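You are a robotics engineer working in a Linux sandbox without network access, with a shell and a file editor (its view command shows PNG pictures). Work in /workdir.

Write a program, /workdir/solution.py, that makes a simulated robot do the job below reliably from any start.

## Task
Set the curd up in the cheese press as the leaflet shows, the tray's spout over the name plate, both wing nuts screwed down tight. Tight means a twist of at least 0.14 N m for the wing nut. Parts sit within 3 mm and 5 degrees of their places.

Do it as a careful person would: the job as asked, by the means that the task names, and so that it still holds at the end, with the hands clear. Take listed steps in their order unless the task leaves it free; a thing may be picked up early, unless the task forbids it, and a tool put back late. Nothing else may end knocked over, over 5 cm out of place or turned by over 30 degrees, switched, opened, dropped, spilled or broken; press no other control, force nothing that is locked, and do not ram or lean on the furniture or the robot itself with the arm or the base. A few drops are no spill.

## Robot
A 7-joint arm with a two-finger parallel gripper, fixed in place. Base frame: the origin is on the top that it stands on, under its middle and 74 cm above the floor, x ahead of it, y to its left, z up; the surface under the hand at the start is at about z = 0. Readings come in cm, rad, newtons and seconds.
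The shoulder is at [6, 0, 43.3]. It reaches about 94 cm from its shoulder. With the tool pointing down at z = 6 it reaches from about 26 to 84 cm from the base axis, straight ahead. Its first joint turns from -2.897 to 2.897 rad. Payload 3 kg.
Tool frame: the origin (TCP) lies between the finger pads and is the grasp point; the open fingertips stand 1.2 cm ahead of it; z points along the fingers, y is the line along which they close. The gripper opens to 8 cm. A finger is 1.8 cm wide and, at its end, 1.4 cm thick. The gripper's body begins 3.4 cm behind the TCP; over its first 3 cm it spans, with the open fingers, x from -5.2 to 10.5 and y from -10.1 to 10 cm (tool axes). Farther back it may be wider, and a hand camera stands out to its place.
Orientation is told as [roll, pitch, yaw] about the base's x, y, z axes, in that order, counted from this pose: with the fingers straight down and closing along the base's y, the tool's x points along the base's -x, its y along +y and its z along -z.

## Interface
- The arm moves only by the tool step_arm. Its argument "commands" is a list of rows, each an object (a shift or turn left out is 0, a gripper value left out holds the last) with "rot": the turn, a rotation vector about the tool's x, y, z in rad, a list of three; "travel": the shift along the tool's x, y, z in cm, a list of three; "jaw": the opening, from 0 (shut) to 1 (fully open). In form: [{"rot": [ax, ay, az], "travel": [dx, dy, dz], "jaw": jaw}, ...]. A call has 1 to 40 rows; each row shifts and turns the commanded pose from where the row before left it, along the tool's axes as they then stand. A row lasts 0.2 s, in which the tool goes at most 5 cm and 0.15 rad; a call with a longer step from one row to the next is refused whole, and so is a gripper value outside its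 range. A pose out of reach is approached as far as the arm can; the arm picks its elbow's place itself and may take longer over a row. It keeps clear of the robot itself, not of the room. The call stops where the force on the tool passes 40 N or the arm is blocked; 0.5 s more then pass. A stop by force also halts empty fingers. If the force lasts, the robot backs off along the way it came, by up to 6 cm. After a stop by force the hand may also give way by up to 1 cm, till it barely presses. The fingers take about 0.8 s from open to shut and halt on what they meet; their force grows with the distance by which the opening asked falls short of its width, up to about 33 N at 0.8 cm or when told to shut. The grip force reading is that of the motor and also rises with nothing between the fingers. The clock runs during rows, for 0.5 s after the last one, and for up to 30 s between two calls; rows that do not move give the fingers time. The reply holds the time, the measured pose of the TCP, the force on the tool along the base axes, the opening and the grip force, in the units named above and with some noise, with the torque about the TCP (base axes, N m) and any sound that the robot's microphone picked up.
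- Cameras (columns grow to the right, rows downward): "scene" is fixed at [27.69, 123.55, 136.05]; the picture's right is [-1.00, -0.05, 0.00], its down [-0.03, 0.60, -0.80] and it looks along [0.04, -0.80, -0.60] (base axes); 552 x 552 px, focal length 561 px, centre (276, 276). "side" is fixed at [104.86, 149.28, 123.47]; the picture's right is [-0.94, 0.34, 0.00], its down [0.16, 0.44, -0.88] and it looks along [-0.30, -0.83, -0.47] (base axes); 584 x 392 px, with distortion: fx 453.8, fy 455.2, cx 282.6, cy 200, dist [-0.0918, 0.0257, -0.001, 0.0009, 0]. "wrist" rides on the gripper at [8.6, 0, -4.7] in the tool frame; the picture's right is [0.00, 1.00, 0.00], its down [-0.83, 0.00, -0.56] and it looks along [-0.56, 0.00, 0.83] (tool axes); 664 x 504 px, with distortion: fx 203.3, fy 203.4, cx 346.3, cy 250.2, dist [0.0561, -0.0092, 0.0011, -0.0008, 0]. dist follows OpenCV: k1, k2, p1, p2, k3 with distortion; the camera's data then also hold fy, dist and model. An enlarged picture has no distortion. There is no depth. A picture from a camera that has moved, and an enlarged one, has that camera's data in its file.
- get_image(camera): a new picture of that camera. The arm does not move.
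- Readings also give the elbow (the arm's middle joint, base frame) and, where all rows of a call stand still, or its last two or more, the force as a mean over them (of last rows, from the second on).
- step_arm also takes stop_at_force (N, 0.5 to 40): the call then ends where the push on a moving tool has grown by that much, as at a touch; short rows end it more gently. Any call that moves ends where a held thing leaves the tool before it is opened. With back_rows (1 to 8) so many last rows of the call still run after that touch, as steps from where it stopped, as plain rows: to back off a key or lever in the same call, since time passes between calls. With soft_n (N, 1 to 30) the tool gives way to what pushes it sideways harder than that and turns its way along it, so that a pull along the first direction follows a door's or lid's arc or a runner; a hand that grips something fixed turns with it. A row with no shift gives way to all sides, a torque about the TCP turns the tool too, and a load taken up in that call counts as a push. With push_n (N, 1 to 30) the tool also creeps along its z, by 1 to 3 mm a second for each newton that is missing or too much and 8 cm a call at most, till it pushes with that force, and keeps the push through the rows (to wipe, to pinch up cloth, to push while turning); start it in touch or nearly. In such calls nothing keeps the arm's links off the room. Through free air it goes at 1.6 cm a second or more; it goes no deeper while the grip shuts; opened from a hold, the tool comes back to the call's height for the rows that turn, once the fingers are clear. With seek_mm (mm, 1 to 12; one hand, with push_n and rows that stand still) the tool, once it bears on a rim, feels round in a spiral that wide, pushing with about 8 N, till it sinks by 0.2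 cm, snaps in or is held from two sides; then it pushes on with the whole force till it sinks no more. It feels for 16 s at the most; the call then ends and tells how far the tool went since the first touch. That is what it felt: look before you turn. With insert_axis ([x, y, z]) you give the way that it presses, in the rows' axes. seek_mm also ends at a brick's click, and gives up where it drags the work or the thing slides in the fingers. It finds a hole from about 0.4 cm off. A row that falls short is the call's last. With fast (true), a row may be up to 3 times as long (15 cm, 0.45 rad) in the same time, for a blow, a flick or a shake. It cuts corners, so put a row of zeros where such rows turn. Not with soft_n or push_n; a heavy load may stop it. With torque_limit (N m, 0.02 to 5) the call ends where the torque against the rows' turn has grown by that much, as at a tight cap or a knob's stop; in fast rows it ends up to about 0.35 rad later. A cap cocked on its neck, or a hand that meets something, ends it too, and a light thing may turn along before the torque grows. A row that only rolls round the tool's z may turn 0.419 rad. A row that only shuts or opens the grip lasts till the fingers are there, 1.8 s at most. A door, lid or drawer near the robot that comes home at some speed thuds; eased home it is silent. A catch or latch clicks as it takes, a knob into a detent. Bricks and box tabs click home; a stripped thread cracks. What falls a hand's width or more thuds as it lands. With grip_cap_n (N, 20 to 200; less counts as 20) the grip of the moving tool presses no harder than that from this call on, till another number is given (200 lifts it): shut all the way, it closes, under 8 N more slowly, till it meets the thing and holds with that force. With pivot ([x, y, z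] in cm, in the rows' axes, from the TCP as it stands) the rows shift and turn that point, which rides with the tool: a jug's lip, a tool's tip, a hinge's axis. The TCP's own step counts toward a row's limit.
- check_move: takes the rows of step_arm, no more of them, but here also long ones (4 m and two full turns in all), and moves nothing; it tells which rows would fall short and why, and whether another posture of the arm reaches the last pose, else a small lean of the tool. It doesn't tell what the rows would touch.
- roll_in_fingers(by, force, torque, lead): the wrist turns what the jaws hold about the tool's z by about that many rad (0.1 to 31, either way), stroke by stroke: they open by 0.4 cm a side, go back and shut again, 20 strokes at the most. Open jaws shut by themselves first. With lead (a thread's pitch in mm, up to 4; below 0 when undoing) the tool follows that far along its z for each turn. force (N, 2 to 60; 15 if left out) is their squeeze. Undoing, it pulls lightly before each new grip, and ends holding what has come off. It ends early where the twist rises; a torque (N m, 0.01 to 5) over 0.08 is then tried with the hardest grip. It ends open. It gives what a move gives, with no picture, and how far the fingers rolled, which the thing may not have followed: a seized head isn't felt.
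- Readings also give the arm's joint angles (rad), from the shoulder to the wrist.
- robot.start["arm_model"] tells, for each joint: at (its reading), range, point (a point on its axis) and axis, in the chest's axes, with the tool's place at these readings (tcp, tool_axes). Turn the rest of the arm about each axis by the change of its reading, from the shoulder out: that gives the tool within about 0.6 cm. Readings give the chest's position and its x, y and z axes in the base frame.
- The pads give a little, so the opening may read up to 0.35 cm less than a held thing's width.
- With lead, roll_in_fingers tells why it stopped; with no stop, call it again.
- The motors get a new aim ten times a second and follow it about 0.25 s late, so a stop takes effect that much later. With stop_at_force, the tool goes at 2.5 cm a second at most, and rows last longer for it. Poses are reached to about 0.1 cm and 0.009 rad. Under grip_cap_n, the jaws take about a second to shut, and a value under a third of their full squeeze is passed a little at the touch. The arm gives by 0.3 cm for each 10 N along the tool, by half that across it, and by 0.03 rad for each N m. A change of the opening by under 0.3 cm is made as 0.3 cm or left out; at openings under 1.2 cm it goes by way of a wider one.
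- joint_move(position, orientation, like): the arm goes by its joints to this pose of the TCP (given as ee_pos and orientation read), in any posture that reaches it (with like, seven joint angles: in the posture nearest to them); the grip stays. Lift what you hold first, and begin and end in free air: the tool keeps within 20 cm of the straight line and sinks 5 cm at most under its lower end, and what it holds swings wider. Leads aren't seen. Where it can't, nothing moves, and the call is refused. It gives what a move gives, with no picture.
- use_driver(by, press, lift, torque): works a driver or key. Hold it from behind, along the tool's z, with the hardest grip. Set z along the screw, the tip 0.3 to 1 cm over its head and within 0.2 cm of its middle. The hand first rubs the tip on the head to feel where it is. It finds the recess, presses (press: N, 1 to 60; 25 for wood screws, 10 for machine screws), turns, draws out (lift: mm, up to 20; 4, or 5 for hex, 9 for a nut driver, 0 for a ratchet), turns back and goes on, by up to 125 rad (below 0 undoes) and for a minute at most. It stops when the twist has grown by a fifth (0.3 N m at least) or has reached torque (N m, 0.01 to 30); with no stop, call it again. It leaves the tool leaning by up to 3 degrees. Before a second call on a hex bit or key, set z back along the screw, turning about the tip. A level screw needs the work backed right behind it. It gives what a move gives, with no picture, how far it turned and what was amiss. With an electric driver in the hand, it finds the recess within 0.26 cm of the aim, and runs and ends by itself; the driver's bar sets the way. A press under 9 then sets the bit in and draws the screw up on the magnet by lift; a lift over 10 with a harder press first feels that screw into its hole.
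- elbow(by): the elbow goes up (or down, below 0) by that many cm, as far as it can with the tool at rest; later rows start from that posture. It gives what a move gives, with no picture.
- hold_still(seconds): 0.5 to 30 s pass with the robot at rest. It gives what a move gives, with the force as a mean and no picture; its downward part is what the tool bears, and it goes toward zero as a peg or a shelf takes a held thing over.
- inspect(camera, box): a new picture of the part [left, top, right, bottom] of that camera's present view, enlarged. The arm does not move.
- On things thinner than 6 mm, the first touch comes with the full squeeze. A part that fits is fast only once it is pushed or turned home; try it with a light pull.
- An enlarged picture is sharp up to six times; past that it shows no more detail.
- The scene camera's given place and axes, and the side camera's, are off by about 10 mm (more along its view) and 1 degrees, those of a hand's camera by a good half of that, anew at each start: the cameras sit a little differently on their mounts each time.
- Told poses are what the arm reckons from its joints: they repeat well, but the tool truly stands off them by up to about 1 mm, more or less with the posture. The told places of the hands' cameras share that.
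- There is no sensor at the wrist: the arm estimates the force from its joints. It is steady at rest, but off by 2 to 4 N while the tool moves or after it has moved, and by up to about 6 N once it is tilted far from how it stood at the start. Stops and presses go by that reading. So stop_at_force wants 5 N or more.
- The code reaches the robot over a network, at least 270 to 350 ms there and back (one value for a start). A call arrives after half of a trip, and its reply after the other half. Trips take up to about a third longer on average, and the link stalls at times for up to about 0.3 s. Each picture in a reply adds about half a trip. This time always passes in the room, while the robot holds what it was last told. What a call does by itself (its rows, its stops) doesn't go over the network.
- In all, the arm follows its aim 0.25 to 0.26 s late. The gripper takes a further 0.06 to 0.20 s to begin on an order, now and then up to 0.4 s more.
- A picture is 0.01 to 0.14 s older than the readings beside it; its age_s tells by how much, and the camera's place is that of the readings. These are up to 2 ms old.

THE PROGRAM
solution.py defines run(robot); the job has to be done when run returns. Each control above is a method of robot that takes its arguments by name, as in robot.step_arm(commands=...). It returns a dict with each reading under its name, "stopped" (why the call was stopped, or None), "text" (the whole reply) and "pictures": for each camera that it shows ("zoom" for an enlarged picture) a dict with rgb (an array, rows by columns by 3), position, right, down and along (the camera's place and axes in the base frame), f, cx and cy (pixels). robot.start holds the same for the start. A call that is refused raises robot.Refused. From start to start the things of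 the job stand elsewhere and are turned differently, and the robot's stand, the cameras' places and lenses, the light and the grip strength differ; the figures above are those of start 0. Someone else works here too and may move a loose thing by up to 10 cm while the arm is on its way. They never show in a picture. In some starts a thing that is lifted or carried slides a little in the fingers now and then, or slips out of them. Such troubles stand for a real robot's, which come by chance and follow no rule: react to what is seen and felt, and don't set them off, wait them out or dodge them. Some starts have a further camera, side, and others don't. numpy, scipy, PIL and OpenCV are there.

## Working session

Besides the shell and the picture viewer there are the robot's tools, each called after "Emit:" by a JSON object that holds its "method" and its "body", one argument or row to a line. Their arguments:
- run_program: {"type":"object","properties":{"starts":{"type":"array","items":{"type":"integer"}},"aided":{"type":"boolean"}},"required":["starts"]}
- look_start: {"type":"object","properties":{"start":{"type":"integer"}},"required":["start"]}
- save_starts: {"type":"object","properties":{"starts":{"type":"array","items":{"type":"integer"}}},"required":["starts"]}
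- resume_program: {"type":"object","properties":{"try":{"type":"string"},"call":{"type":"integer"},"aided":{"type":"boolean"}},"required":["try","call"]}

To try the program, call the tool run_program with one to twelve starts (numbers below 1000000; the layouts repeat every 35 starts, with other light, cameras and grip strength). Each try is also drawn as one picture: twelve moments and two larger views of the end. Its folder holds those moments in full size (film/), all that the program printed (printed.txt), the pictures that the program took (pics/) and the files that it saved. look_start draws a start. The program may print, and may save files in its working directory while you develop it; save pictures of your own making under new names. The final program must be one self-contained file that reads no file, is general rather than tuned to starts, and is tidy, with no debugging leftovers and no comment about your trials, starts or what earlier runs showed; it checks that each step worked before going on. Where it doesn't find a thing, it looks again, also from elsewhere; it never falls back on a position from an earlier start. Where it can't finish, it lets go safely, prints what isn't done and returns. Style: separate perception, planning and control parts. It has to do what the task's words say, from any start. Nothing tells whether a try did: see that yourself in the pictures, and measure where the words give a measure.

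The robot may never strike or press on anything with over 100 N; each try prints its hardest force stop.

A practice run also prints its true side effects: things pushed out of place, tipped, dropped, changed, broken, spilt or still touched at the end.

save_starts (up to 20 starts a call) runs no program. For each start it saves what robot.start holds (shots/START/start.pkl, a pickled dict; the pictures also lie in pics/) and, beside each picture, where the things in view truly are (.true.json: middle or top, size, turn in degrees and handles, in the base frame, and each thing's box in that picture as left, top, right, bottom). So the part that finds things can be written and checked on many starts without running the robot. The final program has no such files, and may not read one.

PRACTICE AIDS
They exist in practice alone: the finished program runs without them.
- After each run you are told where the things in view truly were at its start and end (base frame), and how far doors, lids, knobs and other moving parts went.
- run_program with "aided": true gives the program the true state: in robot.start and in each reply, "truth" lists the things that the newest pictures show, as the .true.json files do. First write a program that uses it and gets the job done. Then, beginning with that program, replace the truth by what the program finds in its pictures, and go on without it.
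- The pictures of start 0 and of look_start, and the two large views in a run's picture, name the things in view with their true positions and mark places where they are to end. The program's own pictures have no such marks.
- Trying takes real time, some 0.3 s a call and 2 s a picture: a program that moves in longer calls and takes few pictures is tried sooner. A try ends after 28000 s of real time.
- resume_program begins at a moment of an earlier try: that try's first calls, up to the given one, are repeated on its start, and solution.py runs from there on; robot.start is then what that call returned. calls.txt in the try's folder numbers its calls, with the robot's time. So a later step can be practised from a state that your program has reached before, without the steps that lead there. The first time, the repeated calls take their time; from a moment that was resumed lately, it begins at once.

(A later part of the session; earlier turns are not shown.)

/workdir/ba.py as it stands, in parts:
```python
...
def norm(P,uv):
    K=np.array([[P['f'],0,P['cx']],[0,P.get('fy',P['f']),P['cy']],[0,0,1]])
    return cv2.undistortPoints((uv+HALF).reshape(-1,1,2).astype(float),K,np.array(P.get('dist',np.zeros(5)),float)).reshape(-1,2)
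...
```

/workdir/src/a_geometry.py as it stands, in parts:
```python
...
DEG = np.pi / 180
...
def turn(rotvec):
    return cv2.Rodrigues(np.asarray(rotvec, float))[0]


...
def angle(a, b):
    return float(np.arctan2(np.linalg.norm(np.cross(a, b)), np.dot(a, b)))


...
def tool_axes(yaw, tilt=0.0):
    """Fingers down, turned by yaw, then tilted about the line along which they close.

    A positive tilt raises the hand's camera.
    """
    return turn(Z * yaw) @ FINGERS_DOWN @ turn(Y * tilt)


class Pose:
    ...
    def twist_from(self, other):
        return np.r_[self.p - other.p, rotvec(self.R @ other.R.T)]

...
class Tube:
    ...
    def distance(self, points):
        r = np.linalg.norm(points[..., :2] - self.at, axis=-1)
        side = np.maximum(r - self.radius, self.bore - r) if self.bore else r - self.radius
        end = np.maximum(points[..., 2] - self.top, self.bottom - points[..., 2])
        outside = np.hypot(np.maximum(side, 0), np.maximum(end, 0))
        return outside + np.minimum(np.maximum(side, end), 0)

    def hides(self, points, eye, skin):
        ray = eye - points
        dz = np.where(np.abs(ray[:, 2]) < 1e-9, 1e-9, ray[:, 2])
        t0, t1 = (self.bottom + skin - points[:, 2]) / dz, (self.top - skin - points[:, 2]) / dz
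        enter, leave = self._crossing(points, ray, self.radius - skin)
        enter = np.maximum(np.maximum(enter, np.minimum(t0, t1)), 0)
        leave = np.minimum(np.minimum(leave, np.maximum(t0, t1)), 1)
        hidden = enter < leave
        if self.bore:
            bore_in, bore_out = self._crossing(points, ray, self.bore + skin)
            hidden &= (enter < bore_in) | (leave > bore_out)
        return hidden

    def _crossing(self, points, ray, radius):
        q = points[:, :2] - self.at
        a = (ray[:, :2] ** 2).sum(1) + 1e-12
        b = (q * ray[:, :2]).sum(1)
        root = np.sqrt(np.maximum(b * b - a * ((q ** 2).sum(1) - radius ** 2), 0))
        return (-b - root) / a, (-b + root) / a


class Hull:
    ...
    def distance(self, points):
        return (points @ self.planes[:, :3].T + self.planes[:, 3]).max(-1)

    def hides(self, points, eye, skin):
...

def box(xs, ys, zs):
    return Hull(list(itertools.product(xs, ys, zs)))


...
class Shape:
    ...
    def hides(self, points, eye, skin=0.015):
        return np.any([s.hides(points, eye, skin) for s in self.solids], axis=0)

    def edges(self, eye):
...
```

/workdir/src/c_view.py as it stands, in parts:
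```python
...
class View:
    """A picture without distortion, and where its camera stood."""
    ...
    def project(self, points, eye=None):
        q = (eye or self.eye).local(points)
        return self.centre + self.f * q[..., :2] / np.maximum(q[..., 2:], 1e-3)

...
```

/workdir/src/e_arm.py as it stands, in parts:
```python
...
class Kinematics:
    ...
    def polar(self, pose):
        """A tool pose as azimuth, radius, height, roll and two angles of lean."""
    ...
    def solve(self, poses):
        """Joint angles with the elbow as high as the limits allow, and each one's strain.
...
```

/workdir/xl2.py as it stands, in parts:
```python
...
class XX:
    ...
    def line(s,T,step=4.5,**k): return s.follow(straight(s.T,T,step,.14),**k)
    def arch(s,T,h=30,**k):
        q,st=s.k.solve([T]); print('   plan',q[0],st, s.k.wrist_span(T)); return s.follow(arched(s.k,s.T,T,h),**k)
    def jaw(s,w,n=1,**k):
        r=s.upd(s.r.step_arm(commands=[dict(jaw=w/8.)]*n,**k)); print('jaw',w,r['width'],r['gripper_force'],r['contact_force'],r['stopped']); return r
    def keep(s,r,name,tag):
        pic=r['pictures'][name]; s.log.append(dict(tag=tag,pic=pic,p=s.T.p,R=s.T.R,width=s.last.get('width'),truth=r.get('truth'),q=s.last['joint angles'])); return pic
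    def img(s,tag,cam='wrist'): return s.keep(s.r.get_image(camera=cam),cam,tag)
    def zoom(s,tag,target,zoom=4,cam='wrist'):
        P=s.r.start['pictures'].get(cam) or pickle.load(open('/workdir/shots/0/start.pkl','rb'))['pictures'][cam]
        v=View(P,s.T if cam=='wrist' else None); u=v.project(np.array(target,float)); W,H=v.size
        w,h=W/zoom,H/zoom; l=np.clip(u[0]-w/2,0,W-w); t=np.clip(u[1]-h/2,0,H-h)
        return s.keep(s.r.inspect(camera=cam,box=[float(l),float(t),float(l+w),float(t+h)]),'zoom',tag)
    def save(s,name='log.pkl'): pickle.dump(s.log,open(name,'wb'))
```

View /tmp/a.png

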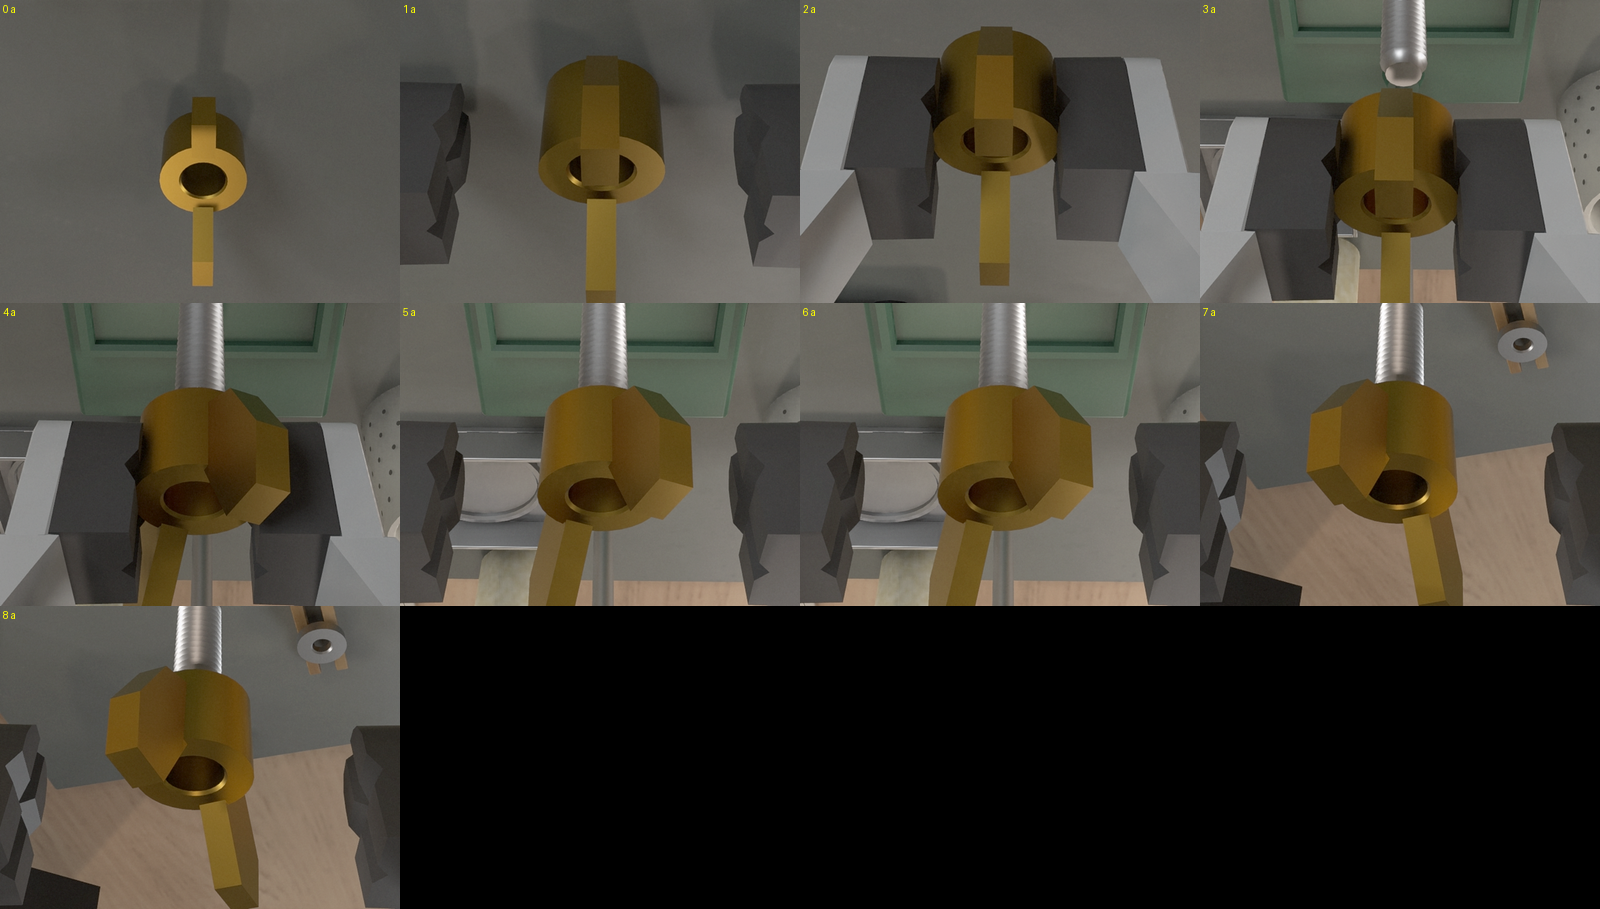

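View /workdir/start0/pics/000_scene.png

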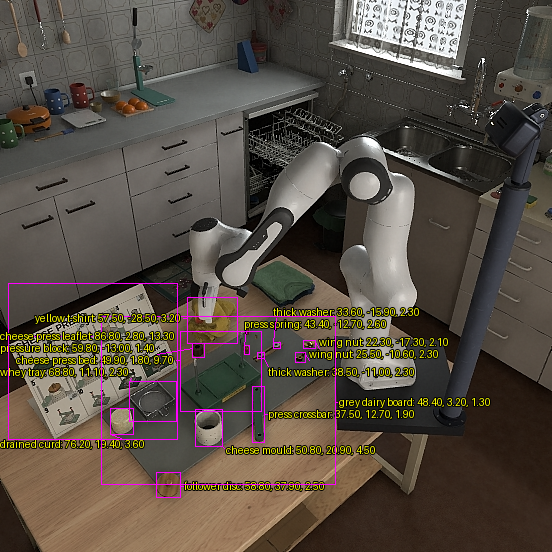

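```bash
cd /workdir; df -h . | tail -1; cat truth.py summ.py mont.py; python3 -c "
import json
t=json.load(open('shots/0/pics/000_scene.true.json')) if __import__('os').path.exists('shots/0/pics/000_scene.true.json') else None
print(json.dumps(t)[:2500])"; ls shots/0 shots/0/pics runs/007_start0 runs/007_start0/pics | head -50; cat runs/007_start0/pics/*1*.json | head -c 900
```

```text
/dev/vda        252G  1.7G   80G   3% /
import json,glob,sys
def things(s):
    out=[]
    for f in sorted(glob.glob(f'/workdir/shots/{s}/pics/*.true.json')):
        for t in json.load(open(f))['things']:
            if not any(o['name']==t['name'] and o['centre']==t['centre'] for o in out): out.append(t)
    return out
if __name__=='__main__':
    for s in sys.argv[1:]:
        print('---',s)
        for t in sorted(things(s),key=lambda t:t['name']):
            print('  ',t['name'].ljust(24),t['centre'],t.get('size'),t.get('yaw'),t.get('tilt'),t.get('foot_top_z'), {k:v for k,v in t.items() if k not in('name','centre','size','yaw','tilt','foot_top_z','box','corners','own_corners')})
from truth import *
import numpy as np,pickle
for s in range(35):
    T=things(s)
    w=[t for t in T if t['name']=='cheese press bed']
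    tr=[t for t in T if t['name']=='whey tray']
    d=pickle.load(open(f'shots/{s}/start.pkl','rb'))
    if w: c=np.array(w[0]['centre'][:2]); yaw=w[0]['yaw']
    else:
        yaw=tr[0]['yaw']; a=np.radians(yaw); R=np.array([[np.cos(a),-np.sin(a)],[np.sin(a),np.cos(a)]]); c=np.array(tr[0]['centre'][:2])-R@np.array([-20,6.8])
    a=np.radians(yaw); R=np.array([[np.cos(a),-np.sin(a)],[np.sin(a),np.cos(a)]])
    L=lambda t:np.round(R.T@(np.array(t['centre'][:2])-c),0).astype(int).tolist()
    o=f"{s:2d} bed{np.round(c,1).tolist()}{yaw:.0f} rob{np.round(R.T@(-c)).astype(int).tolist()} "
    for n,k in [('whey tray','T'),('cheese mould','M'),('drained curd','C'),('follower disc','F'),('pressure block','B'),('press crossbar','X'),('press spring','S'),('wing nut','N')]:
        for t in T:
            if t['name']==n: o+=f"{k}{L(t)}".replace(' ','')+(f"t{t['tilt']}" if t['tilt'] else '')+(f"z{t['centre'][2]}" if k in'SN' else '')+' '
    print(o)
print()
for s in range(35):
    d=pickle.load(open(f'shots/{s}/start.pkl','rb'))
    w=d['pictures']['wrist']
    from scipy.spatial.transform import Rotation as Ro
    Rt=Ro.from_euler('xyz',d['orientation']).as_matrix()@np.diag([-1,1,-1])
    print(s,d['ee_pos'],d['orientation'],np.round(Rt.T@(w['position']-d['ee_pos']),1),np.round(Rt.T@w['along'],2),w['f'],len(d['pictures']),np.round(d['pictures']['scene']['position']), d['chest position'])
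import sys,glob
from PIL import Image, ImageDraw
def mont(ims,out='/tmp/a.png',cols=3,w=None,labels=None):
    ims=[Image.open(i).convert('RGB') if isinstance(i,str) else Image.fromarray(i) for i in ims]
    if w:
        ims=[i.resize((w,int(i.height*w/i.width)),Image.LANCZOS) for i in ims]
    cw=max(i.width for i in ims); ch=max(i.height for i in ims)
    W=Image.new('RGB',(cols*cw,ch*((len(ims)+cols-1)//cols)))
    for k,i in enumerate(ims):
        W.paste(i,(cw*(k%cols),ch*(k//cols)))
        if labels: ImageDraw.Draw(W).text((cw*(k%cols)+3,ch*(k//cols)+3),str(labels[k]),fill=(255,255,0))
    W.save(out)
if __name__=='__main__':
    fs=sorted(sum([glob.glob(a) for a in sys.argv[3:]],[]))
    mont(fs,cols=int(sys.argv[1]),w=int(sys.argv[2]) or None,labels=[f.split('/')[-1] for f in fs])
{"time_s": 0.0, "things": [{"name": "whey tray", "centre": [68.8, 11.1, 2.3], "size": [10.0, 12.4, 2.2], "yaw": -135.0, "tilt": 0, "foot_top_z": [1.2, 3.4], "box": [129, 381, 176, 421]}, {"name": "drained curd", "centre": [76.2, 19.4, 3.6], "size": [5.8, 5.8, 4.8], "yaw": -150.0, "tilt": 0, "foot_top_z": [1.2, 6.0], "box": [110, 408, 133, 434]}, {"name": "cheese mould", "centre": [50.8, 20.9, 4.5], "size": [7.4, 7.4, 6.6], "yaw": 159.0, "tilt": 0, "foot_top_z": [1.2, 7.8], "box": [195, 409, 222, 446]}, {"name": "follower disc", "centre": [58.8, 37.9, 2.5], "size": [6.2, 6.2, 3.2], "yaw": -91.0, "tilt": 19, "foot_top_z": [-0.5, 5.4], "box": [156, 472, 180, 497]}, {"name": "pressure block", "centre": [59.8, -13.0, 1.4], "size": [3.8, 3.6, 2.8], "yaw": -163.0, "tilt": 0, "foot_top_z": [0.0, 2.8], "box": [192, 343, 204, 357]}, {"name": "press crossbar", "centre": [37.5, 12.7, 1.9], "size": [19.8, 2.8, 1.4], "yaw": -82.0, "tilt": 0, "foot_top_z": [1.2, 2.6], "box": [252, 386, 264, 442]},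 {"name": "press spring", "centre": [43.4, -12.7, 2.6], "size": [1.6, 1.6, 2.8], "yaw": -99.0, "tilt": 0, "foot_top_z": [1.2, 4.0], "box": [244, 345, 249, 354]}, {"name": "thick washer", "centre": [38.5, -11.0, 2.3], "size": [2.4, 2.4, 0.5], "yaw": -135.0, "tilt": 0, "foot_top_z": [2.0, 2.5], "box": [257, 352, 264, 358]}, {"name": "press spring", "centre": [44.0, -22.1, 2.6], "size": [1.6, 1.6, 2.8], "yaw": -79.0, "tilt": 0, "foot_top_z": [1.2, 4.0]}, {"name": "thick washer", "centre": [33.6, -15.9, 2.3], "size": [2.4, 2.4, 0.5], "yaw": -135.0, "tilt": 0, "foot_top_z": [2.0, 2.5], "box": [273, 342, 280, 348]}, {"name": "wing nut", "centre": [22.3, -17.3, 2.1], "size": [4.2, 1.7, 2.1], "yaw": 25.0, "tilt": 90, "foot_top_z": [1.2, 2.9], "box": [303, 340, 315, 348]}, {"name": "wing nut", "centre": [25.5, -10.6, 2.3], "size": [4.2, 1.7, 2.1], "yaw": -135.0, "tilt": 0, "foot_top_z": [1.2, 3.3], "box": [295, 352, 305, 362]}, {"name": "cheese press bed", "centre": [49.9, 1.8, 9.7], "size": [22.0, 13.0, 17.1], "yaw": -135.0, "tilt": 0, "foot_top_z": [1.2, 18.3], "box": [180, 331, 261, 411]}, {"name": "grey dairy board", "centre": [48.4, 3.2, 1.3], "size": [68.0, 32.0, 2.5], "yaw": -135.0, "tilt": 0, "foot_top_z": [0.0, 2.5], "box": [101, 316, 335, 484]}, {"name": "yellow t-shirt", "centre": [57.5, -28.5, 3.2], "corners": [[62.1, -36.8, 0.2], [64.1, -22.5, 0.2], [54.8, -18.5, 1.9], [49.5, -36.7, 0.4]], "top_z": 11.2, "own_corners": [[53.0, -24.4, 0.2], [57.2, -27.8, 0.1], [52.8, -38.0, 0
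runs/007_start0:
calls.txt
film
film.png
log.pkl
pics
printed.txt
solution.py

runs/007_start0/pics:
000_scene.json
000_scene.png
000_side.json
000_side.png
000_wrist.json
000_wrist.png
004_zoom.json
004_zoom.png
007_zoom.json
007_zoom.png
011_zoom.json
011_zoom.png
015_zoom.json
015_zoom.png
017_zoom.json
017_zoom.png
020_zoom.json
020_zoom.png
022_zoom.json
022_zoom.png
025_zoom.json
025_zoom.png
028_zoom.json
028_zoom.png

shots/0:
pics
start.pkl

shots/0/pics:
000_scene.json
000_scene.png
000_scene.true.json
000_side.json
000_side.png
000_side.true.json
000_wrist.json
000_wrist.png
000_wrist.true.json
{"position": [19.35, -16.65, 9.82], "right": [-0.7078, 0.7064, 0.001], "down": [0.5845, 0.5849, 0.5625], "along": [0.3967, 0.3987, -0.8268], "f": 1026.6, "cx": 334.1, "cy": -264.8, "age_s": 0.024}{"position": [37.71, -10.28, 25.44], "right": [-0.7071, 0.7071, 0.0039], "down": [0.5883, 0.5852, 0.558], "along": [0.3923, 0.3969, -0.8298], "f": 1024.2, "cx": 334.5, "cy": -161.4, "age_s": 0.044}{"position": [37.74, -10.11, 24.33], "right": [-0.707, 0.7072, -0.0017], "down": [0.5832, 0.5844, 0.5643], "along": [0.4, 0.3981, -0.8255], "f": 1024.2, "cx": 334.1, "cy": -160.8, "age_s": 0.036}
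```

```bash
cd /workdir; python3 mont.py 6 300 'shots/1?/pics/000_wrist.png' 'shots/2?/pics/000_wrist.png' 'shots/3?/pics/000_wrist.png' 'shots/[0-4]/pics/000_wrist.png'
```

```text
(no output)
```

View /tmp/a.png

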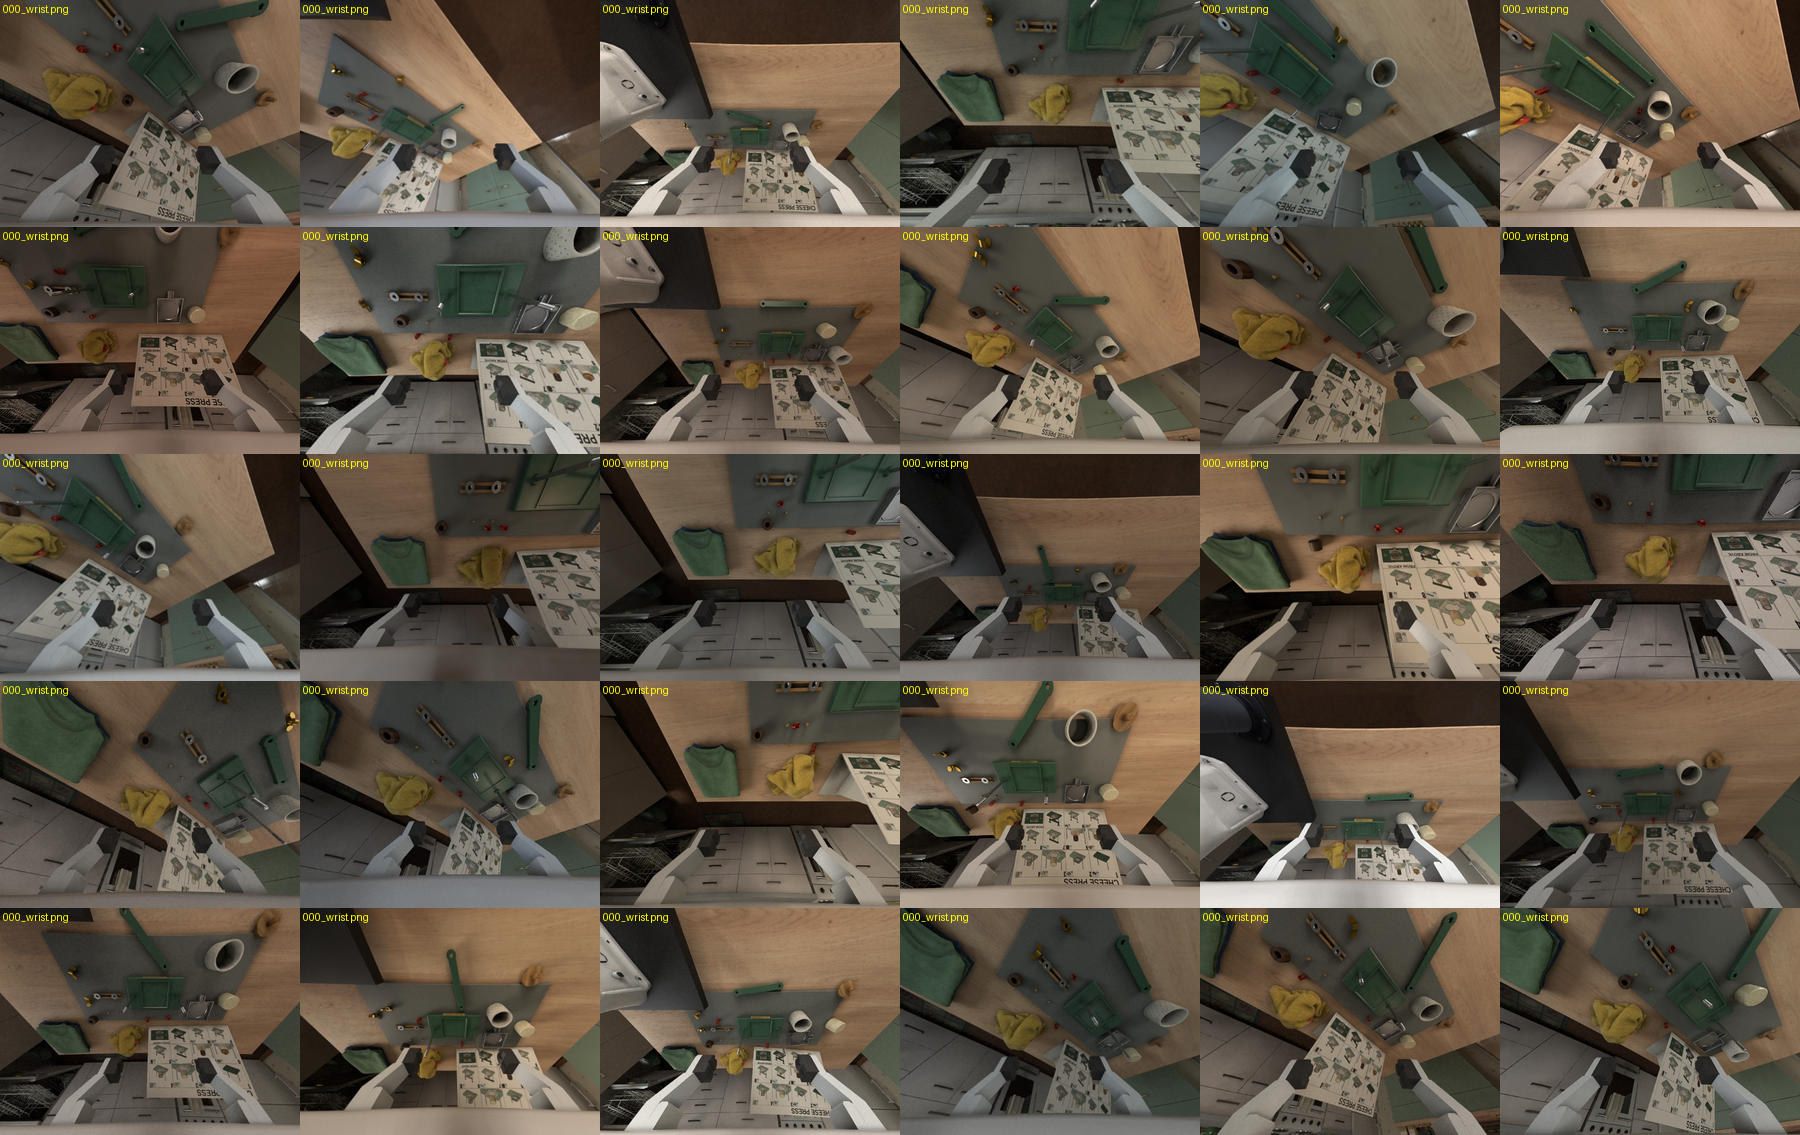

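```bash
cd /workdir; python3 summ.py | cut -c1-230
```

```text
 0 bed[49.9, 1.8]-135 rob[37, -34] T[-20,7] M[-14,-13] C[-31,6] F[-32,-19]t19 B[3,17] X[1,-16] S[15,6]z2.6 S[21,13]z2.6 N[33,-6]t90z2.1 N[26,-8]z2.3 
 1 bed[53.3, 12.4]-135 rob[46, -29] T[-20,7] M[-18,-10] C[-31,5] F[-37,-16]t12 B[27,12] X[-9,-19]t6 S[15,5]z2.6 S[22,-4]z2.6 N[15,-19]t111z1.2 N[30,-8]t90z2.1 
 2 bed[49.9, 1.8]-135 rob[37, -34] T[-20,7] M[-17,-6] C[-32,-2] F[-23,-22] B[23,17]t90 X[2,-17] S[11,9]z2.6 S[-3,9]z2.6 N[25,-6]t90z2.1 N[34,-7]t90z2.1 
 3 bed[24.0, 46.5]-90 rob[46, -24] T[-20,7] M[-16,-17] C[-31,2] F[-26,-21]t13 B[31,11] X[2,-17] S[-3,11]z2.6 S[15,5]z2.6 N[-15,-6]t90z2.1 N[25,-7]t90z2.1 
 4 bed[53.4, 12.4]-135 rob[47, -29] T[-20,7] M[-32,2] C[-8,-12] F[-35,-12]t22 B[23,13] X[5,-18]t8 S[19,-2]z2.6 S[1,16]z1.4 N[29,-2]t90z2.0 N[32,-8]t90z2.0 
 5 bed[24.0, 46.5]-90 rob[46, -24] T[-20,7] M[-18,-7] C[-30,0] F[-25,-19]t25 B[33,18] X[4,-16] S[5,10]z2.6 S[16,-2]z2.6 N[25,7]t90z2.1 N[26,-9]z2.3 
 6 bed[34.0, 41.5]-90 rob[42, -34] T[-20,7] M[-17,-13] C[-33,-6] F[-28,-21] B[25,11] X[3,-14] S[8,10]z2.6 S[16,14]z2.6 N[29,-1]t90z2.0 N[24,-8]t90z2.0 
 7 bed[56.9, 8.8]-135 rob[46, -34] T[-20,7] M[-16,-16] C[-33,-1] F[-37,-16] B[33,10] X[0,-14] S[-7,12]z2.6 S[9,16]t90z0.8 N[2,-18]t90z2.1 N[30,-8]t90z2.1 
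 8 bed[34.0, 36.5]-90 rob[36, -34] T[-20,7] M[-18,-7] C[-33,-1] F[-34,-17] B[33,8] X[-17,-18] S[20,-3]z2.6 S[1,13]z2.6 N[3,-19]t108z1.2 N[30,-8]t90z2.1 
 9 bed[53.4, 5.3]-135 rob[42, -34] T[-20,7] M[-18,-12] C[-34,-1] F[-33,-21]t13 B[22,13] X[-3,-19]t29 S[16,5]z2.6 S[16,-3]z2.6 N[1,-15]t90z2.1 N[26,-8]z2.3 
10 bed[34.0, 36.5]-90 rob[36, -34] T[-20,7] M[-22,-6] C[-32,3] F[-38,-8] B[26,13] X[2,-14] S[22,6]z2.6 N[-11,-10]t90z2.1 N[35,-7]t79z1.0 
11 bed[29.0, 41.5]-90 rob[42, -29] T[-20,7] M[-33,6] C[-30,-3] F[-28,-22] B[30,13] X[-3,-15] S[-11,16]z1.4 S[19,6]z2.6 N[33,0]t90z2.1 N[31,-7]t90z2.1 
12 bed[49.9, 1.8]-135 rob[37, -34] T[-20,9] M[-19,-20]t14 C[-22,-5] F[-35,-15]t18 B[27,11] X[3,-12] S[2,11]z2.6 S[9,9]z2.6 N[-5,-18]t90z2.1 N[33,-7]t90z2.1 
13 bed[49.8, 8.8]-135 rob[41, -29] T[-20,7] M[-18,-11] C[-30,-4] F[-30,-15] B[32,16]t22 X[-3,-13] S[-15,-3]z2.6 S[10,12]z2.6 N[24,-7]t90z2.1 N[32,-8]t90z2.1 
14 bed[34.0, 16.5]-90 rob[16, -34] T[-20,7] M[-18,-15] C[-31,9] F[-36,-14]t17 B[28,9] X[-1,-16] S[13,11]z2.6 S[17,-4]z2.6 N[30,0]t90z2.1 N[33,-7]t90z2.1 
15 bed[34.0, 36.5]-90 rob[36, -34] T[-20,7] M[-18,-10] C[-31,7] F[-30,-21] B[24,8] X[-2,-16] S[21,15]z1.4 S[9,16]z1.4 N[35,4]t122z1.2 N[30,-7]t90z2.1 
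16 bed[34.0, 46.5]-90 rob[46, -34] T[-20,7] M[-31,6] C[-19,-8] F[-31,-16] B[30,17] X[1,-19]t34 S[-7,9]z2.6 S[2,13]z2.6 N[33,0]t90z2.1 N[28,-7]t90z2.1 
17 bed[56.9, 15.9]-135 rob[51, -29] T[-20,7] M[-20,-13] C[-36,-1]t20 F[-37,-14]t14 B[27,13] X[3,-16] S[21,-3]z2.6 S[19,16]z1.4 N[32,-3]t90z2.1 N[32,-7]t90z2.1 
18 bed[49.8, 8.8]-135 rob[41, -29] T[-19,3] M[-20,-18] C[-33,-2] F[-34,-19]t18 B[28,13] X[-2,-21] S[-13,12]z2.6 S[1,17]t90z0.8 N[29,3]t90z2.1 N[26,-8]z2.3 
19 bed[34.0, 41.5]-90 rob[42, -34] T[-20,7] M[-20,-8] C[-30,-3] F[-31,-15] B[25,14] X[0,-19]t12 S[12,11]z2.6 S[4,16]t90z0.8 N[-12,-10]t90z2.1 N[35,-8]t94z1.0 
20 bed[34.0, 16.5]-90 rob[16, -34] T[-20,7] M[-17,-19]t18 C[-19,-8] F[-36,-17]t14 B[32,11] X[0,-14] S[12,11]z2.6 S[17,11]z2.6 N[-3,-18]t66z1.2 N[26,-9]z2.3 
21 bed[29.0, 41.5]-90 rob[42, -29] T[-20,7] M[-21,-11] C[-33,7] F[-35,-10]t22 B[22,12] X[2,-18]t7 S[18,6]z2.6 S[-10,16]z1.4 N[15,-15]t90z2.0 N[26,-9]z2.3 
22 bed[17.8, 72.6]-178 rob[20, 72] T[-20,7] M[-5,8] C[-15,-6] F[0,-1] B[-23,56] X[4,35]t7 S[-32,25]t90z0.8 S[-11,45]z2.6 N[1,19]t90z2.0 N[-6,52]z2.3 
23 bed[34.0, 41.5]-90 rob[42, -34] T[-20,7] M[-18,-10] C[-30,7] F[-33,-12] B[25,17]t90 X[-10,-21] S[-1,12]z2.6 S[6,12]z2.6 N[3,-12]t90z2.1 N[26,-9]z2.3 
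24 bed[34.0, 31.5]-90 rob[31, -34] T[-20,7] M[-17,-15] C[-33,-3] F[-28,-20]t14 B[30,9] X[5,-19]t8 S[1,14]z2.6 S[17,11]z2.6 N[27,-4]t90z2.1 N[26,-9]z2.3 
25 bed[46.3, -1.8]-135 rob[31, -34] T[-20,7] M[-20,-11] C[-30,7] F[-33,-19]t23 B[32,9] X[0,-14] S[-1,9]z2.6 S[7,12]z2.6 N[9,-19]t80z1.0 N[26,-9]z2.3 
26 bed[53.4, 5.3]-135 rob[42, -34] T[-20,7] M[-16,-5] C[-27,-7] F[-29,-19]t22 B[28,12] X[-1,-17] S[0,12]z2.6 S[10,12]z2.6 N[-2,-9]t90z2.1 N[26,-8]z2.3 
27 bed[10.6, 63.1]-164 rob[28, 58] T[-20,7] M[-1,7] C[-27,-5] F[-6,-13]t18 B[-14,59] X[0,24] S[-15,47]z2.6 S[-24,41]t90z0.8 N[4,57]t84z1.0 N[4,49]z2.3 
28 bed[34.0, 36.5]-90 rob[36, -34] T[-20,7] M[-18,-15] C[-33,6] F[-31,-18] B[30,17]t90 X[-3,-18] S[5,13]z2.6 S[19,12]z2.6 N[26,-4]t90z2.1 N[26,-9]z2.3 
29 bed[29.0, 41.5]-90 rob[42, -29] T[-20,7] M[-20,-7] C[-33,1] F[-30,-15] B[32,16]t21 X[-10,-20]t28 S[11,12]z2.6 S[-4,16]t90z0.8 N[33,8]t90z2.0 N[26,-9]z2.3 
30 bed[34.0, 36.5]-90 rob[36, -34] T[-20,7] M[-21,-12] C[-30,3] F[-33,-20]t16 B[30,13] X[2,-16] S[4,13]z2.6 S[-6,12]z2.6 N[29,4]t90z2.1 N[29,-8]t90z2.1 
31 bed[34.0, 41.5]-90 rob[42, -34] T[-20,7] M[-17,-7] C[-31,0] F[-26,-21]t13 B[26,14] X[-1,-18] S[-4,11]z2.6 S[15,-4]z2.6 N[32,-5]t90z2.0 N[26,-9]z2.3 
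32 bed[29.0, 41.5]-90 rob[42, -29] T[-22,7] M[-18,-5] C[-36,-2]t22 F[-33,-19]t22 B[29,12] X[1,-19]t21 S[20,-4]z2.6 S[-4,14]z2.6 N[30,2]t90z2.1 N[29,-8]t90z2.1 
33 bed[56.9, 8.8]-135 rob[46, -34] T[-19,3] M[-16,-17] C[-33,0] F[-36,-12]t17 B[28,11] X[5,-17] S[6,16]z1.4 S[16,-3]z2.6 N[28,1]t90z2.1 N[26,-9]z2.3 
34 bed[49.8, 15.9]-135 rob[46, -24] T[-20,7] M[-19,-9] C[-33,5] F[-37,-14] B[28,14] X[-4,-17] S[21,16]z1.4 S[-8,10]z2.6 N[17,-6]t90z2.1 N[26,-8]z2.3 

0 [51.72, -1.81, 29.47] [0.0, 0.002, 0.0] [ 8.6  0.1 -4.6] [-0.56 -0.    0.83] 203.3 3 [ 28. 124. 136.] [0.01, -0.0, 43.31]
1 [27.99, 36.36, 32.98] [0.0, 0.0, 0.0] [ 8.6 -0.1 -4.6] [-0.56 -0.    0.83] 203.3 3 [ 30. 135. 132.] [-0.0, -0.01, 43.3]
2 [51.61, 21.74, 36.11] [0.0, 0.0, 0.0] [ 8.7 -0.1 -4.6] [-0.56 -0.    0.83] 203.3 3 [ -9. 118.  56.] [0.02, -0.01, 43.3]
3 [2.26, 50.53, 33.63] [0.002, 0.0, 0.0] [ 8.7 -0.  -4.7] [-0.56  0.    0.83] 203.3 3 [-90.  84.  78.] [-0.01, 0.01, 43.29]
4 [48.39, -3.57, 29.26] [0.0, 0.0, 0.002] [ 8.6  0.1 -4.6] [-0.56 -0.    0.83] 203.3 3 [ 77. 105.  63.] [0.01, -0.0, 43.29]
5 [33.59, 35.61, 30.1] [0.0, 0.0, 0.0] [ 8.6 -0.1 -4.6] [-0.56 -0.    0.83] 203.3 3 [-85.  97. 145.] [0.0, -0.01, 43.32]
6 [19.29, 44.34, 28.07] [0.0, 0.0, 0.0] [ 8.6 -0.1 -4.7] [-0.56 -0.    0.83] 203.3 3 [ -8. 125.  76.] [0.01, -0.01, 43.28]
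7 [47.32, 9.86, 29.3] [0.0, 0.0, 0.0] [ 8.7  0.1 -4.6] [-0.56  0.    0.83] 203.3 3 [ 69. 108.  66.] [0.02, -0.01, 43.3]
8 [20.04, 51.25, 30.86] [0.0, 0.0, 0.0] [ 8.5  0.  -4.6] [-0.56 -0.    0.83] 203.3 3 [-73. 122.  97.] [0.01, -0.01, 43.31]
9 [40.07, 38.29, 28.82] [0.0, 0.0, 0.0] [ 8.6  0.1 -4.6] [-0.56  0.    0.83] 203.3 3 [71. 99. 73.] [-0.0, 0.0, 43.28]
10 [-0.17, 39.71, 35.24] [0.0, 0.0, 0.0] [ 8.7 -0.  -4.6] [-0.56  0.    0.83] 203.3 3 [-28.  79. 134.] [0.01, 0.01, 43.29]
11 [42.93, 26.99, 36.21] [0.0, 0.0, 0.0] [ 8.7  0.1 -4.6] [-0.56 -0.    0.83] 203.3 3 [-49. 139. 113.] [0.0, 0.02, 43.3]
12 [51.21, 22.55, 30.73] [0.0, 0.0, 0.002] [ 8.6  0.1 -4.6] [-0.56 -0.    0.83] 203.3 3 [122.  21. 119.] [-0.0, 0.0, 43.29]
13 [48.28, 28.4, 25.99] [0.0, -0.002, 0.003] [ 8.7 -0.1 -4.7] [-0.56  0.    0.83] 203.3 3 [120.  15. 129.] [0.01, -0.01, 43.3]
14 [38.82, 31.9, 36.38] [0.0, 0.0, 0.0] [ 8.5  0.1 -4.6] [-0.56  0.    0.83] 203.3 3 [-15.  96. 156.] [0.01, -0.01, 43.31]
15 [37.88, 30.34, 28.37] [0.0, 0.0, -0.001] [ 8.7 -0.  -4.6] [-0.56 -0.    0.83] 203.3 3 [ -1. 158.  68.] [0.0, 0.01, 43.32]
16 [14.44, 34.81, 36.68] [0.002, 0.0, 0.003] [ 8.5  0.1 -4.6] [-0.56  0.    0.83] 203.3 3 [-68. 150. 154.] [-0.0, 0.01, 43.29]
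17 [44.52, 16.75, 32.51] [0.0, 0.0, 0.0] [ 8.5 -0.1 -4.6] [-0.56 -0.    0.83] 203.3 3 [ 97. 100.  65.] [-0.02, 0.02, 43.32]
18 [47.89, 7.58, 27.06] [0.0, 0.0, 0.002] [ 8.6  0.1 -4.6] [-0.56  0.    0.83] 203.3 3 [ 51. 112.  69.] [-0.01, -0.01, 43.32]
19 [23.68, 41.3, 35.09] [0.002, 0.0, 0.0] [ 8.6 -0.1 -4.6] [-0.56 -0.    0.83] 203.3 3 [-48. 117. 136.] [0.01, 0.01, 43.3]
20 [47.24, -11.06, 29.5] [0.0, 0.0, 0.0] [ 8.5  0.  -4.6] [-0.56 -0.    0.83] 203.3 3 [-63.  91. 132.] [-0.02, -0.0, 43.3]
21 [44.11, 15.0, 34.79] [0.0, 0.0, 0.0] [ 8.7 -0.  -4.6] [-0.56  0.    0.83] 203.3 3 [-45. 111. 149.] [0.01, 0.01, 43.3]
22 [-0.27, 42.73, 33.18] [-0.001, 0.0, 0.0] [ 8.5  0.  -4.6] [-0.56  0.    0.83] 203.3 3 [-21. 142. 139.] [-0.0, -0.01, 43.28]
23 [47.84, 29.12, 27.32] [0.002, -0.002, 0.0] [ 8.7  0.  -4.6] [-0.56 -0.    0.83] 203.3 3 [-27. 117.  62.] [0.0, 0.0, 43.31]
24 [50.73, 16.97, 29.09] [0.0, 0.001, 0.002] [ 8.5  0.1 -4.7] [-0.56 -0.    0.83] 203.3 3 [-77. 168.  83.] [-0.0, -0.0, 43.29]
25 [36.82, -28.52, 26.94] [0.0, 0.0, 0.0] [ 8.5  0.1 -4.6] [-0.56 -0.    0.83] 203.3 3 [ 34. 106. 148.] [0.01, 0.02, 43.29]
26 [48.34, -4.05, 28.64] [0.0, 0.0, 0.0] [ 8.5 -0.1 -4.6] [-0.56 -0.    0.83] 203.3 3 [ 90. 136.  69.] [0.01, -0.0, 43.28]
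27 [47.55, 9.9, 34.62] [-0.002, 0.0, 0.0] [ 8.5  0.1 -4.6] [-0.56 -0.    0.83] 203.3 3 [-14. 162.  68.] [0.0, 0.01, 43.3]
28 [27.27, 48.17, 31.26] [0.0, 0.0, -0.002] [ 8.5 -0.1 -4.6] [-0.56 -0.    0.83] 203.3 3 [-121.  104.  151.] [0.01, 0.01, 43.31]
29 [-5.67, 38.43, 28.24] [0.0, 0.002, -0.003] [ 8.5  0.1 -4.6] [-0.56  0.    0.83] 203.3 3 [-58. 130. 110.] [-0.01, -0.0, 43.31]
30 [31.0, 37.47, 35.88] [0.0, 0.0, -0.002] [ 8.5 -0.  -4.6] [-0.56 -0.    0.83] 203.3 3 [-25. 116.  55.] [0.02, 0.0, 43.31]
31 [16.62, 42.84, 30.81] [0.0, 0.0, 0.0] [ 8.5 -0.1 -4.6] [-0.56  0.    0.83] 203.3 3 [-63.  96.  77.] [-0.02, 0.01, 43.31]
32 [7.88, 39.78, 34.84] [-0.002, 0.002, -0.002] [ 8.6 -0.1 -4.6] [-0.56  0.    0.83] 203.3 3 [ -1. 166.  61.] [0.01, -0.01, 43.29]
33 [48.6, -6.3, 29.43] [0.0, 0.0, 0.0] [ 8.6 -0.1 -4.6] [-0.56  0.    0.83] 203.3 3 [93. 91. 73.] [-0.01, 0.01, 43.32]
34 [47.77, 8.67, 33.7] [0.0, -0.002, 0.0] [ 8.6  0.1 -4.6] [-0.56  0.    0.83] 203.3 3 [ 56. 123. 144.] [0.01, -0.01, 43.31]
```

```bash
cd /workdir; python3 - <<'EOF'
import re
s=open('src/a_geometry.py').read()
a=s.index('    def hides(self, points, eye, skin):\n        ray = eye - points'); b=s.index('    def _crossing')
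s=s[:a]+'''    def entry(self, points, ray, skin):
        """How many lengths of each ray lie between its point and the solid under its skin."""
        dz = np.where(np.abs(ray[:, 2]) < 1e-9, 1e-9, ray[:, 2])
        t0, t1 = (self.bottom + skin - points[:, 2]) / dz, (self.top - skin - points[:, 2]) / dz
        enter, leave = self._crossing(points, ray, self.radius - skin)
        enter = np.maximum(np.maximum(enter, np.minimum(t0, t1)), 0)
        leave = np.minimum(leave, np.maximum(t0, t1))
        if self.bore:
            bore_in, bore_out = self._crossing(points, ray, self.bore + skin)
            enter = np.where((bore_in <= enter) & (enter < bore_out), bore_out, enter)
        return np.where(enter < leave, enter, np.inf)

'''+s[b:]
a=s.index('    def hides(self, points, eye, skin):\n        height'); b=s.index('def box(')
s=s[:a]+'''    def entry(self, points, ray, skin):
        height = points @ self.planes[:, :3].T + self.planes[:, 3] + skin
        rate = ray @ self.planes[:, :3].T
        rate = np.where(np.abs(rate) < 1e-9, 1e-9, rate)
        t = -height / rate
        enter = np.maximum(np.where(rate < 0, t, 0).max(1), 0)
        return np.where(enter < np.where(rate > 0, t, np.inf).min(1), enter, np.inf)


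'''+s[b:]
s=s.replace('''        return np.any([s.hides(points, eye, skin) for s in self.solids], axis=0)
''','''        return np.any([s.entry(points, eye - points, skin) < 1 for s in self.solids], axis=0)

    def filling(self, count):
        """Points spread through the solids."""
        low, high = self.corners.min(0), self.corners.max(0)
        points = np.random.default_rng(0).uniform(low, high, (40 * count, 3))
        return points[self.distance(points) < -0.08][:count]
''')
open('src/a_geometry.py','w').write(s)
EOF
cat > xl3.py <<'EOF'
from xl2 import *
def viewposes(k,target,dist,now,betas=(12,22),tilts=(0,12,24),yaws=range(-60,151,30),w=3.0):
    az=np.arctan2(*(np.array(target[:2])-k.shoulder[:2])[::-1]); P=[];C=[]
    for y,t,b in itertools.product(yaws,tilts,betas):
        R=tool_axes(az+y*DEG,t*DEG); d=R@turn(Y*-b*DEG)@Z
        T=Pose(target-dist*d-R@CAMERA_IN_TOOL.p,R); P.append(T)
        C.append(w*angle(d,-Z)**2+0.15*np.linalg.norm(T.twist_from(now)[3:]))
    q,st=k.solve(P); C=np.array(C)+st; i=np.argmin(C)
    return P[i],C[i]
def fit_zoom(s,tag,pts,lim=6):
    P=s.r.start['pictures']['wrist']; v=View(P,s.T); u=v.project(np.array(pts,float)); W,H=v.size
    lo,hi=np.clip(u.min(0),0,v.size),np.clip(u.max(0),0,v.size); z=np.clip(min(v.size/np.maximum(hi-lo,1)),1,lim); w,h=W/z,H/z; c=(lo+hi)/2
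    l=np.clip(c[0]-w/2,0,W-w); t=np.clip(c[1]-h/2,0,H-h)
    return s.keep(s.r.inspect(camera='wrist',box=[float(l),float(t),float(l+w),float(t+h)]),'zoom',tag)
EOF
cat > solution.py <<'EOF'
import sys; sys.path.insert(0,'/workdir')
from xl3 import *
def run(robot):
    t0=time.time(); x=XX(robot); k=x.k
    az=k.polar(x.T)[0]; R=tool_axes(az,12*DEG)
    T=Pose(np.r_[k.shoulder[:2]+43*np.array([np.cos(az),np.sin(az)]),48],R)
    x.arch(T,40,still=1); x.img('over')
    th=x.log[-1]['truth']; th=th['things'] if isinstance(th,dict) else th
    b=[t for t in th if t['name']=='cheese press bed'][0]
    B=Pose(b['centre'][:2]+[0],turn(Z*b['yaw']*DEG))
    fit_zoom(x,'bed0',B(PRESS.corners*[1.3,1.6,1]))
    for sgn in (-1,1): x.zoom('fo',x.T([0.3,sgn*4.9,0.1]),6)
    x.jaw(2,n=1); x.line(x.T,still=2); x.zoom('fc',x.T([0.3,0,0.1]),6); x.jaw(8)
    cells=[(-27,-14),(-27,9),(-1,9),(25,9),(25,-14),(-1,-14)]
    for c in cells:
        T,cost=viewposes(k,B([*c,1]),38,x.T); x.arch(T,30,still=1)
        fit_zoom(x,'tile',B([(c[0]+a*17,c[1]+b*15,1) for a in SIDES for b in SIDES]))
    for ys in [(-60,),(30,),(120,)]:
        T,cost=viewposes(k,B([0,0,4]),27,x.T,yaws=ys,betas=(12,22,32),tilts=(0,10),w=.1)
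        if np.isfinite(cost) and T.p[2]>21:
            x.arch(T,27,still=1); fit_zoom(x,'bed',B(PRESS.corners))
    x.save(); print('wall',t0,time.time())
EOF
```

```text
(no output)
```

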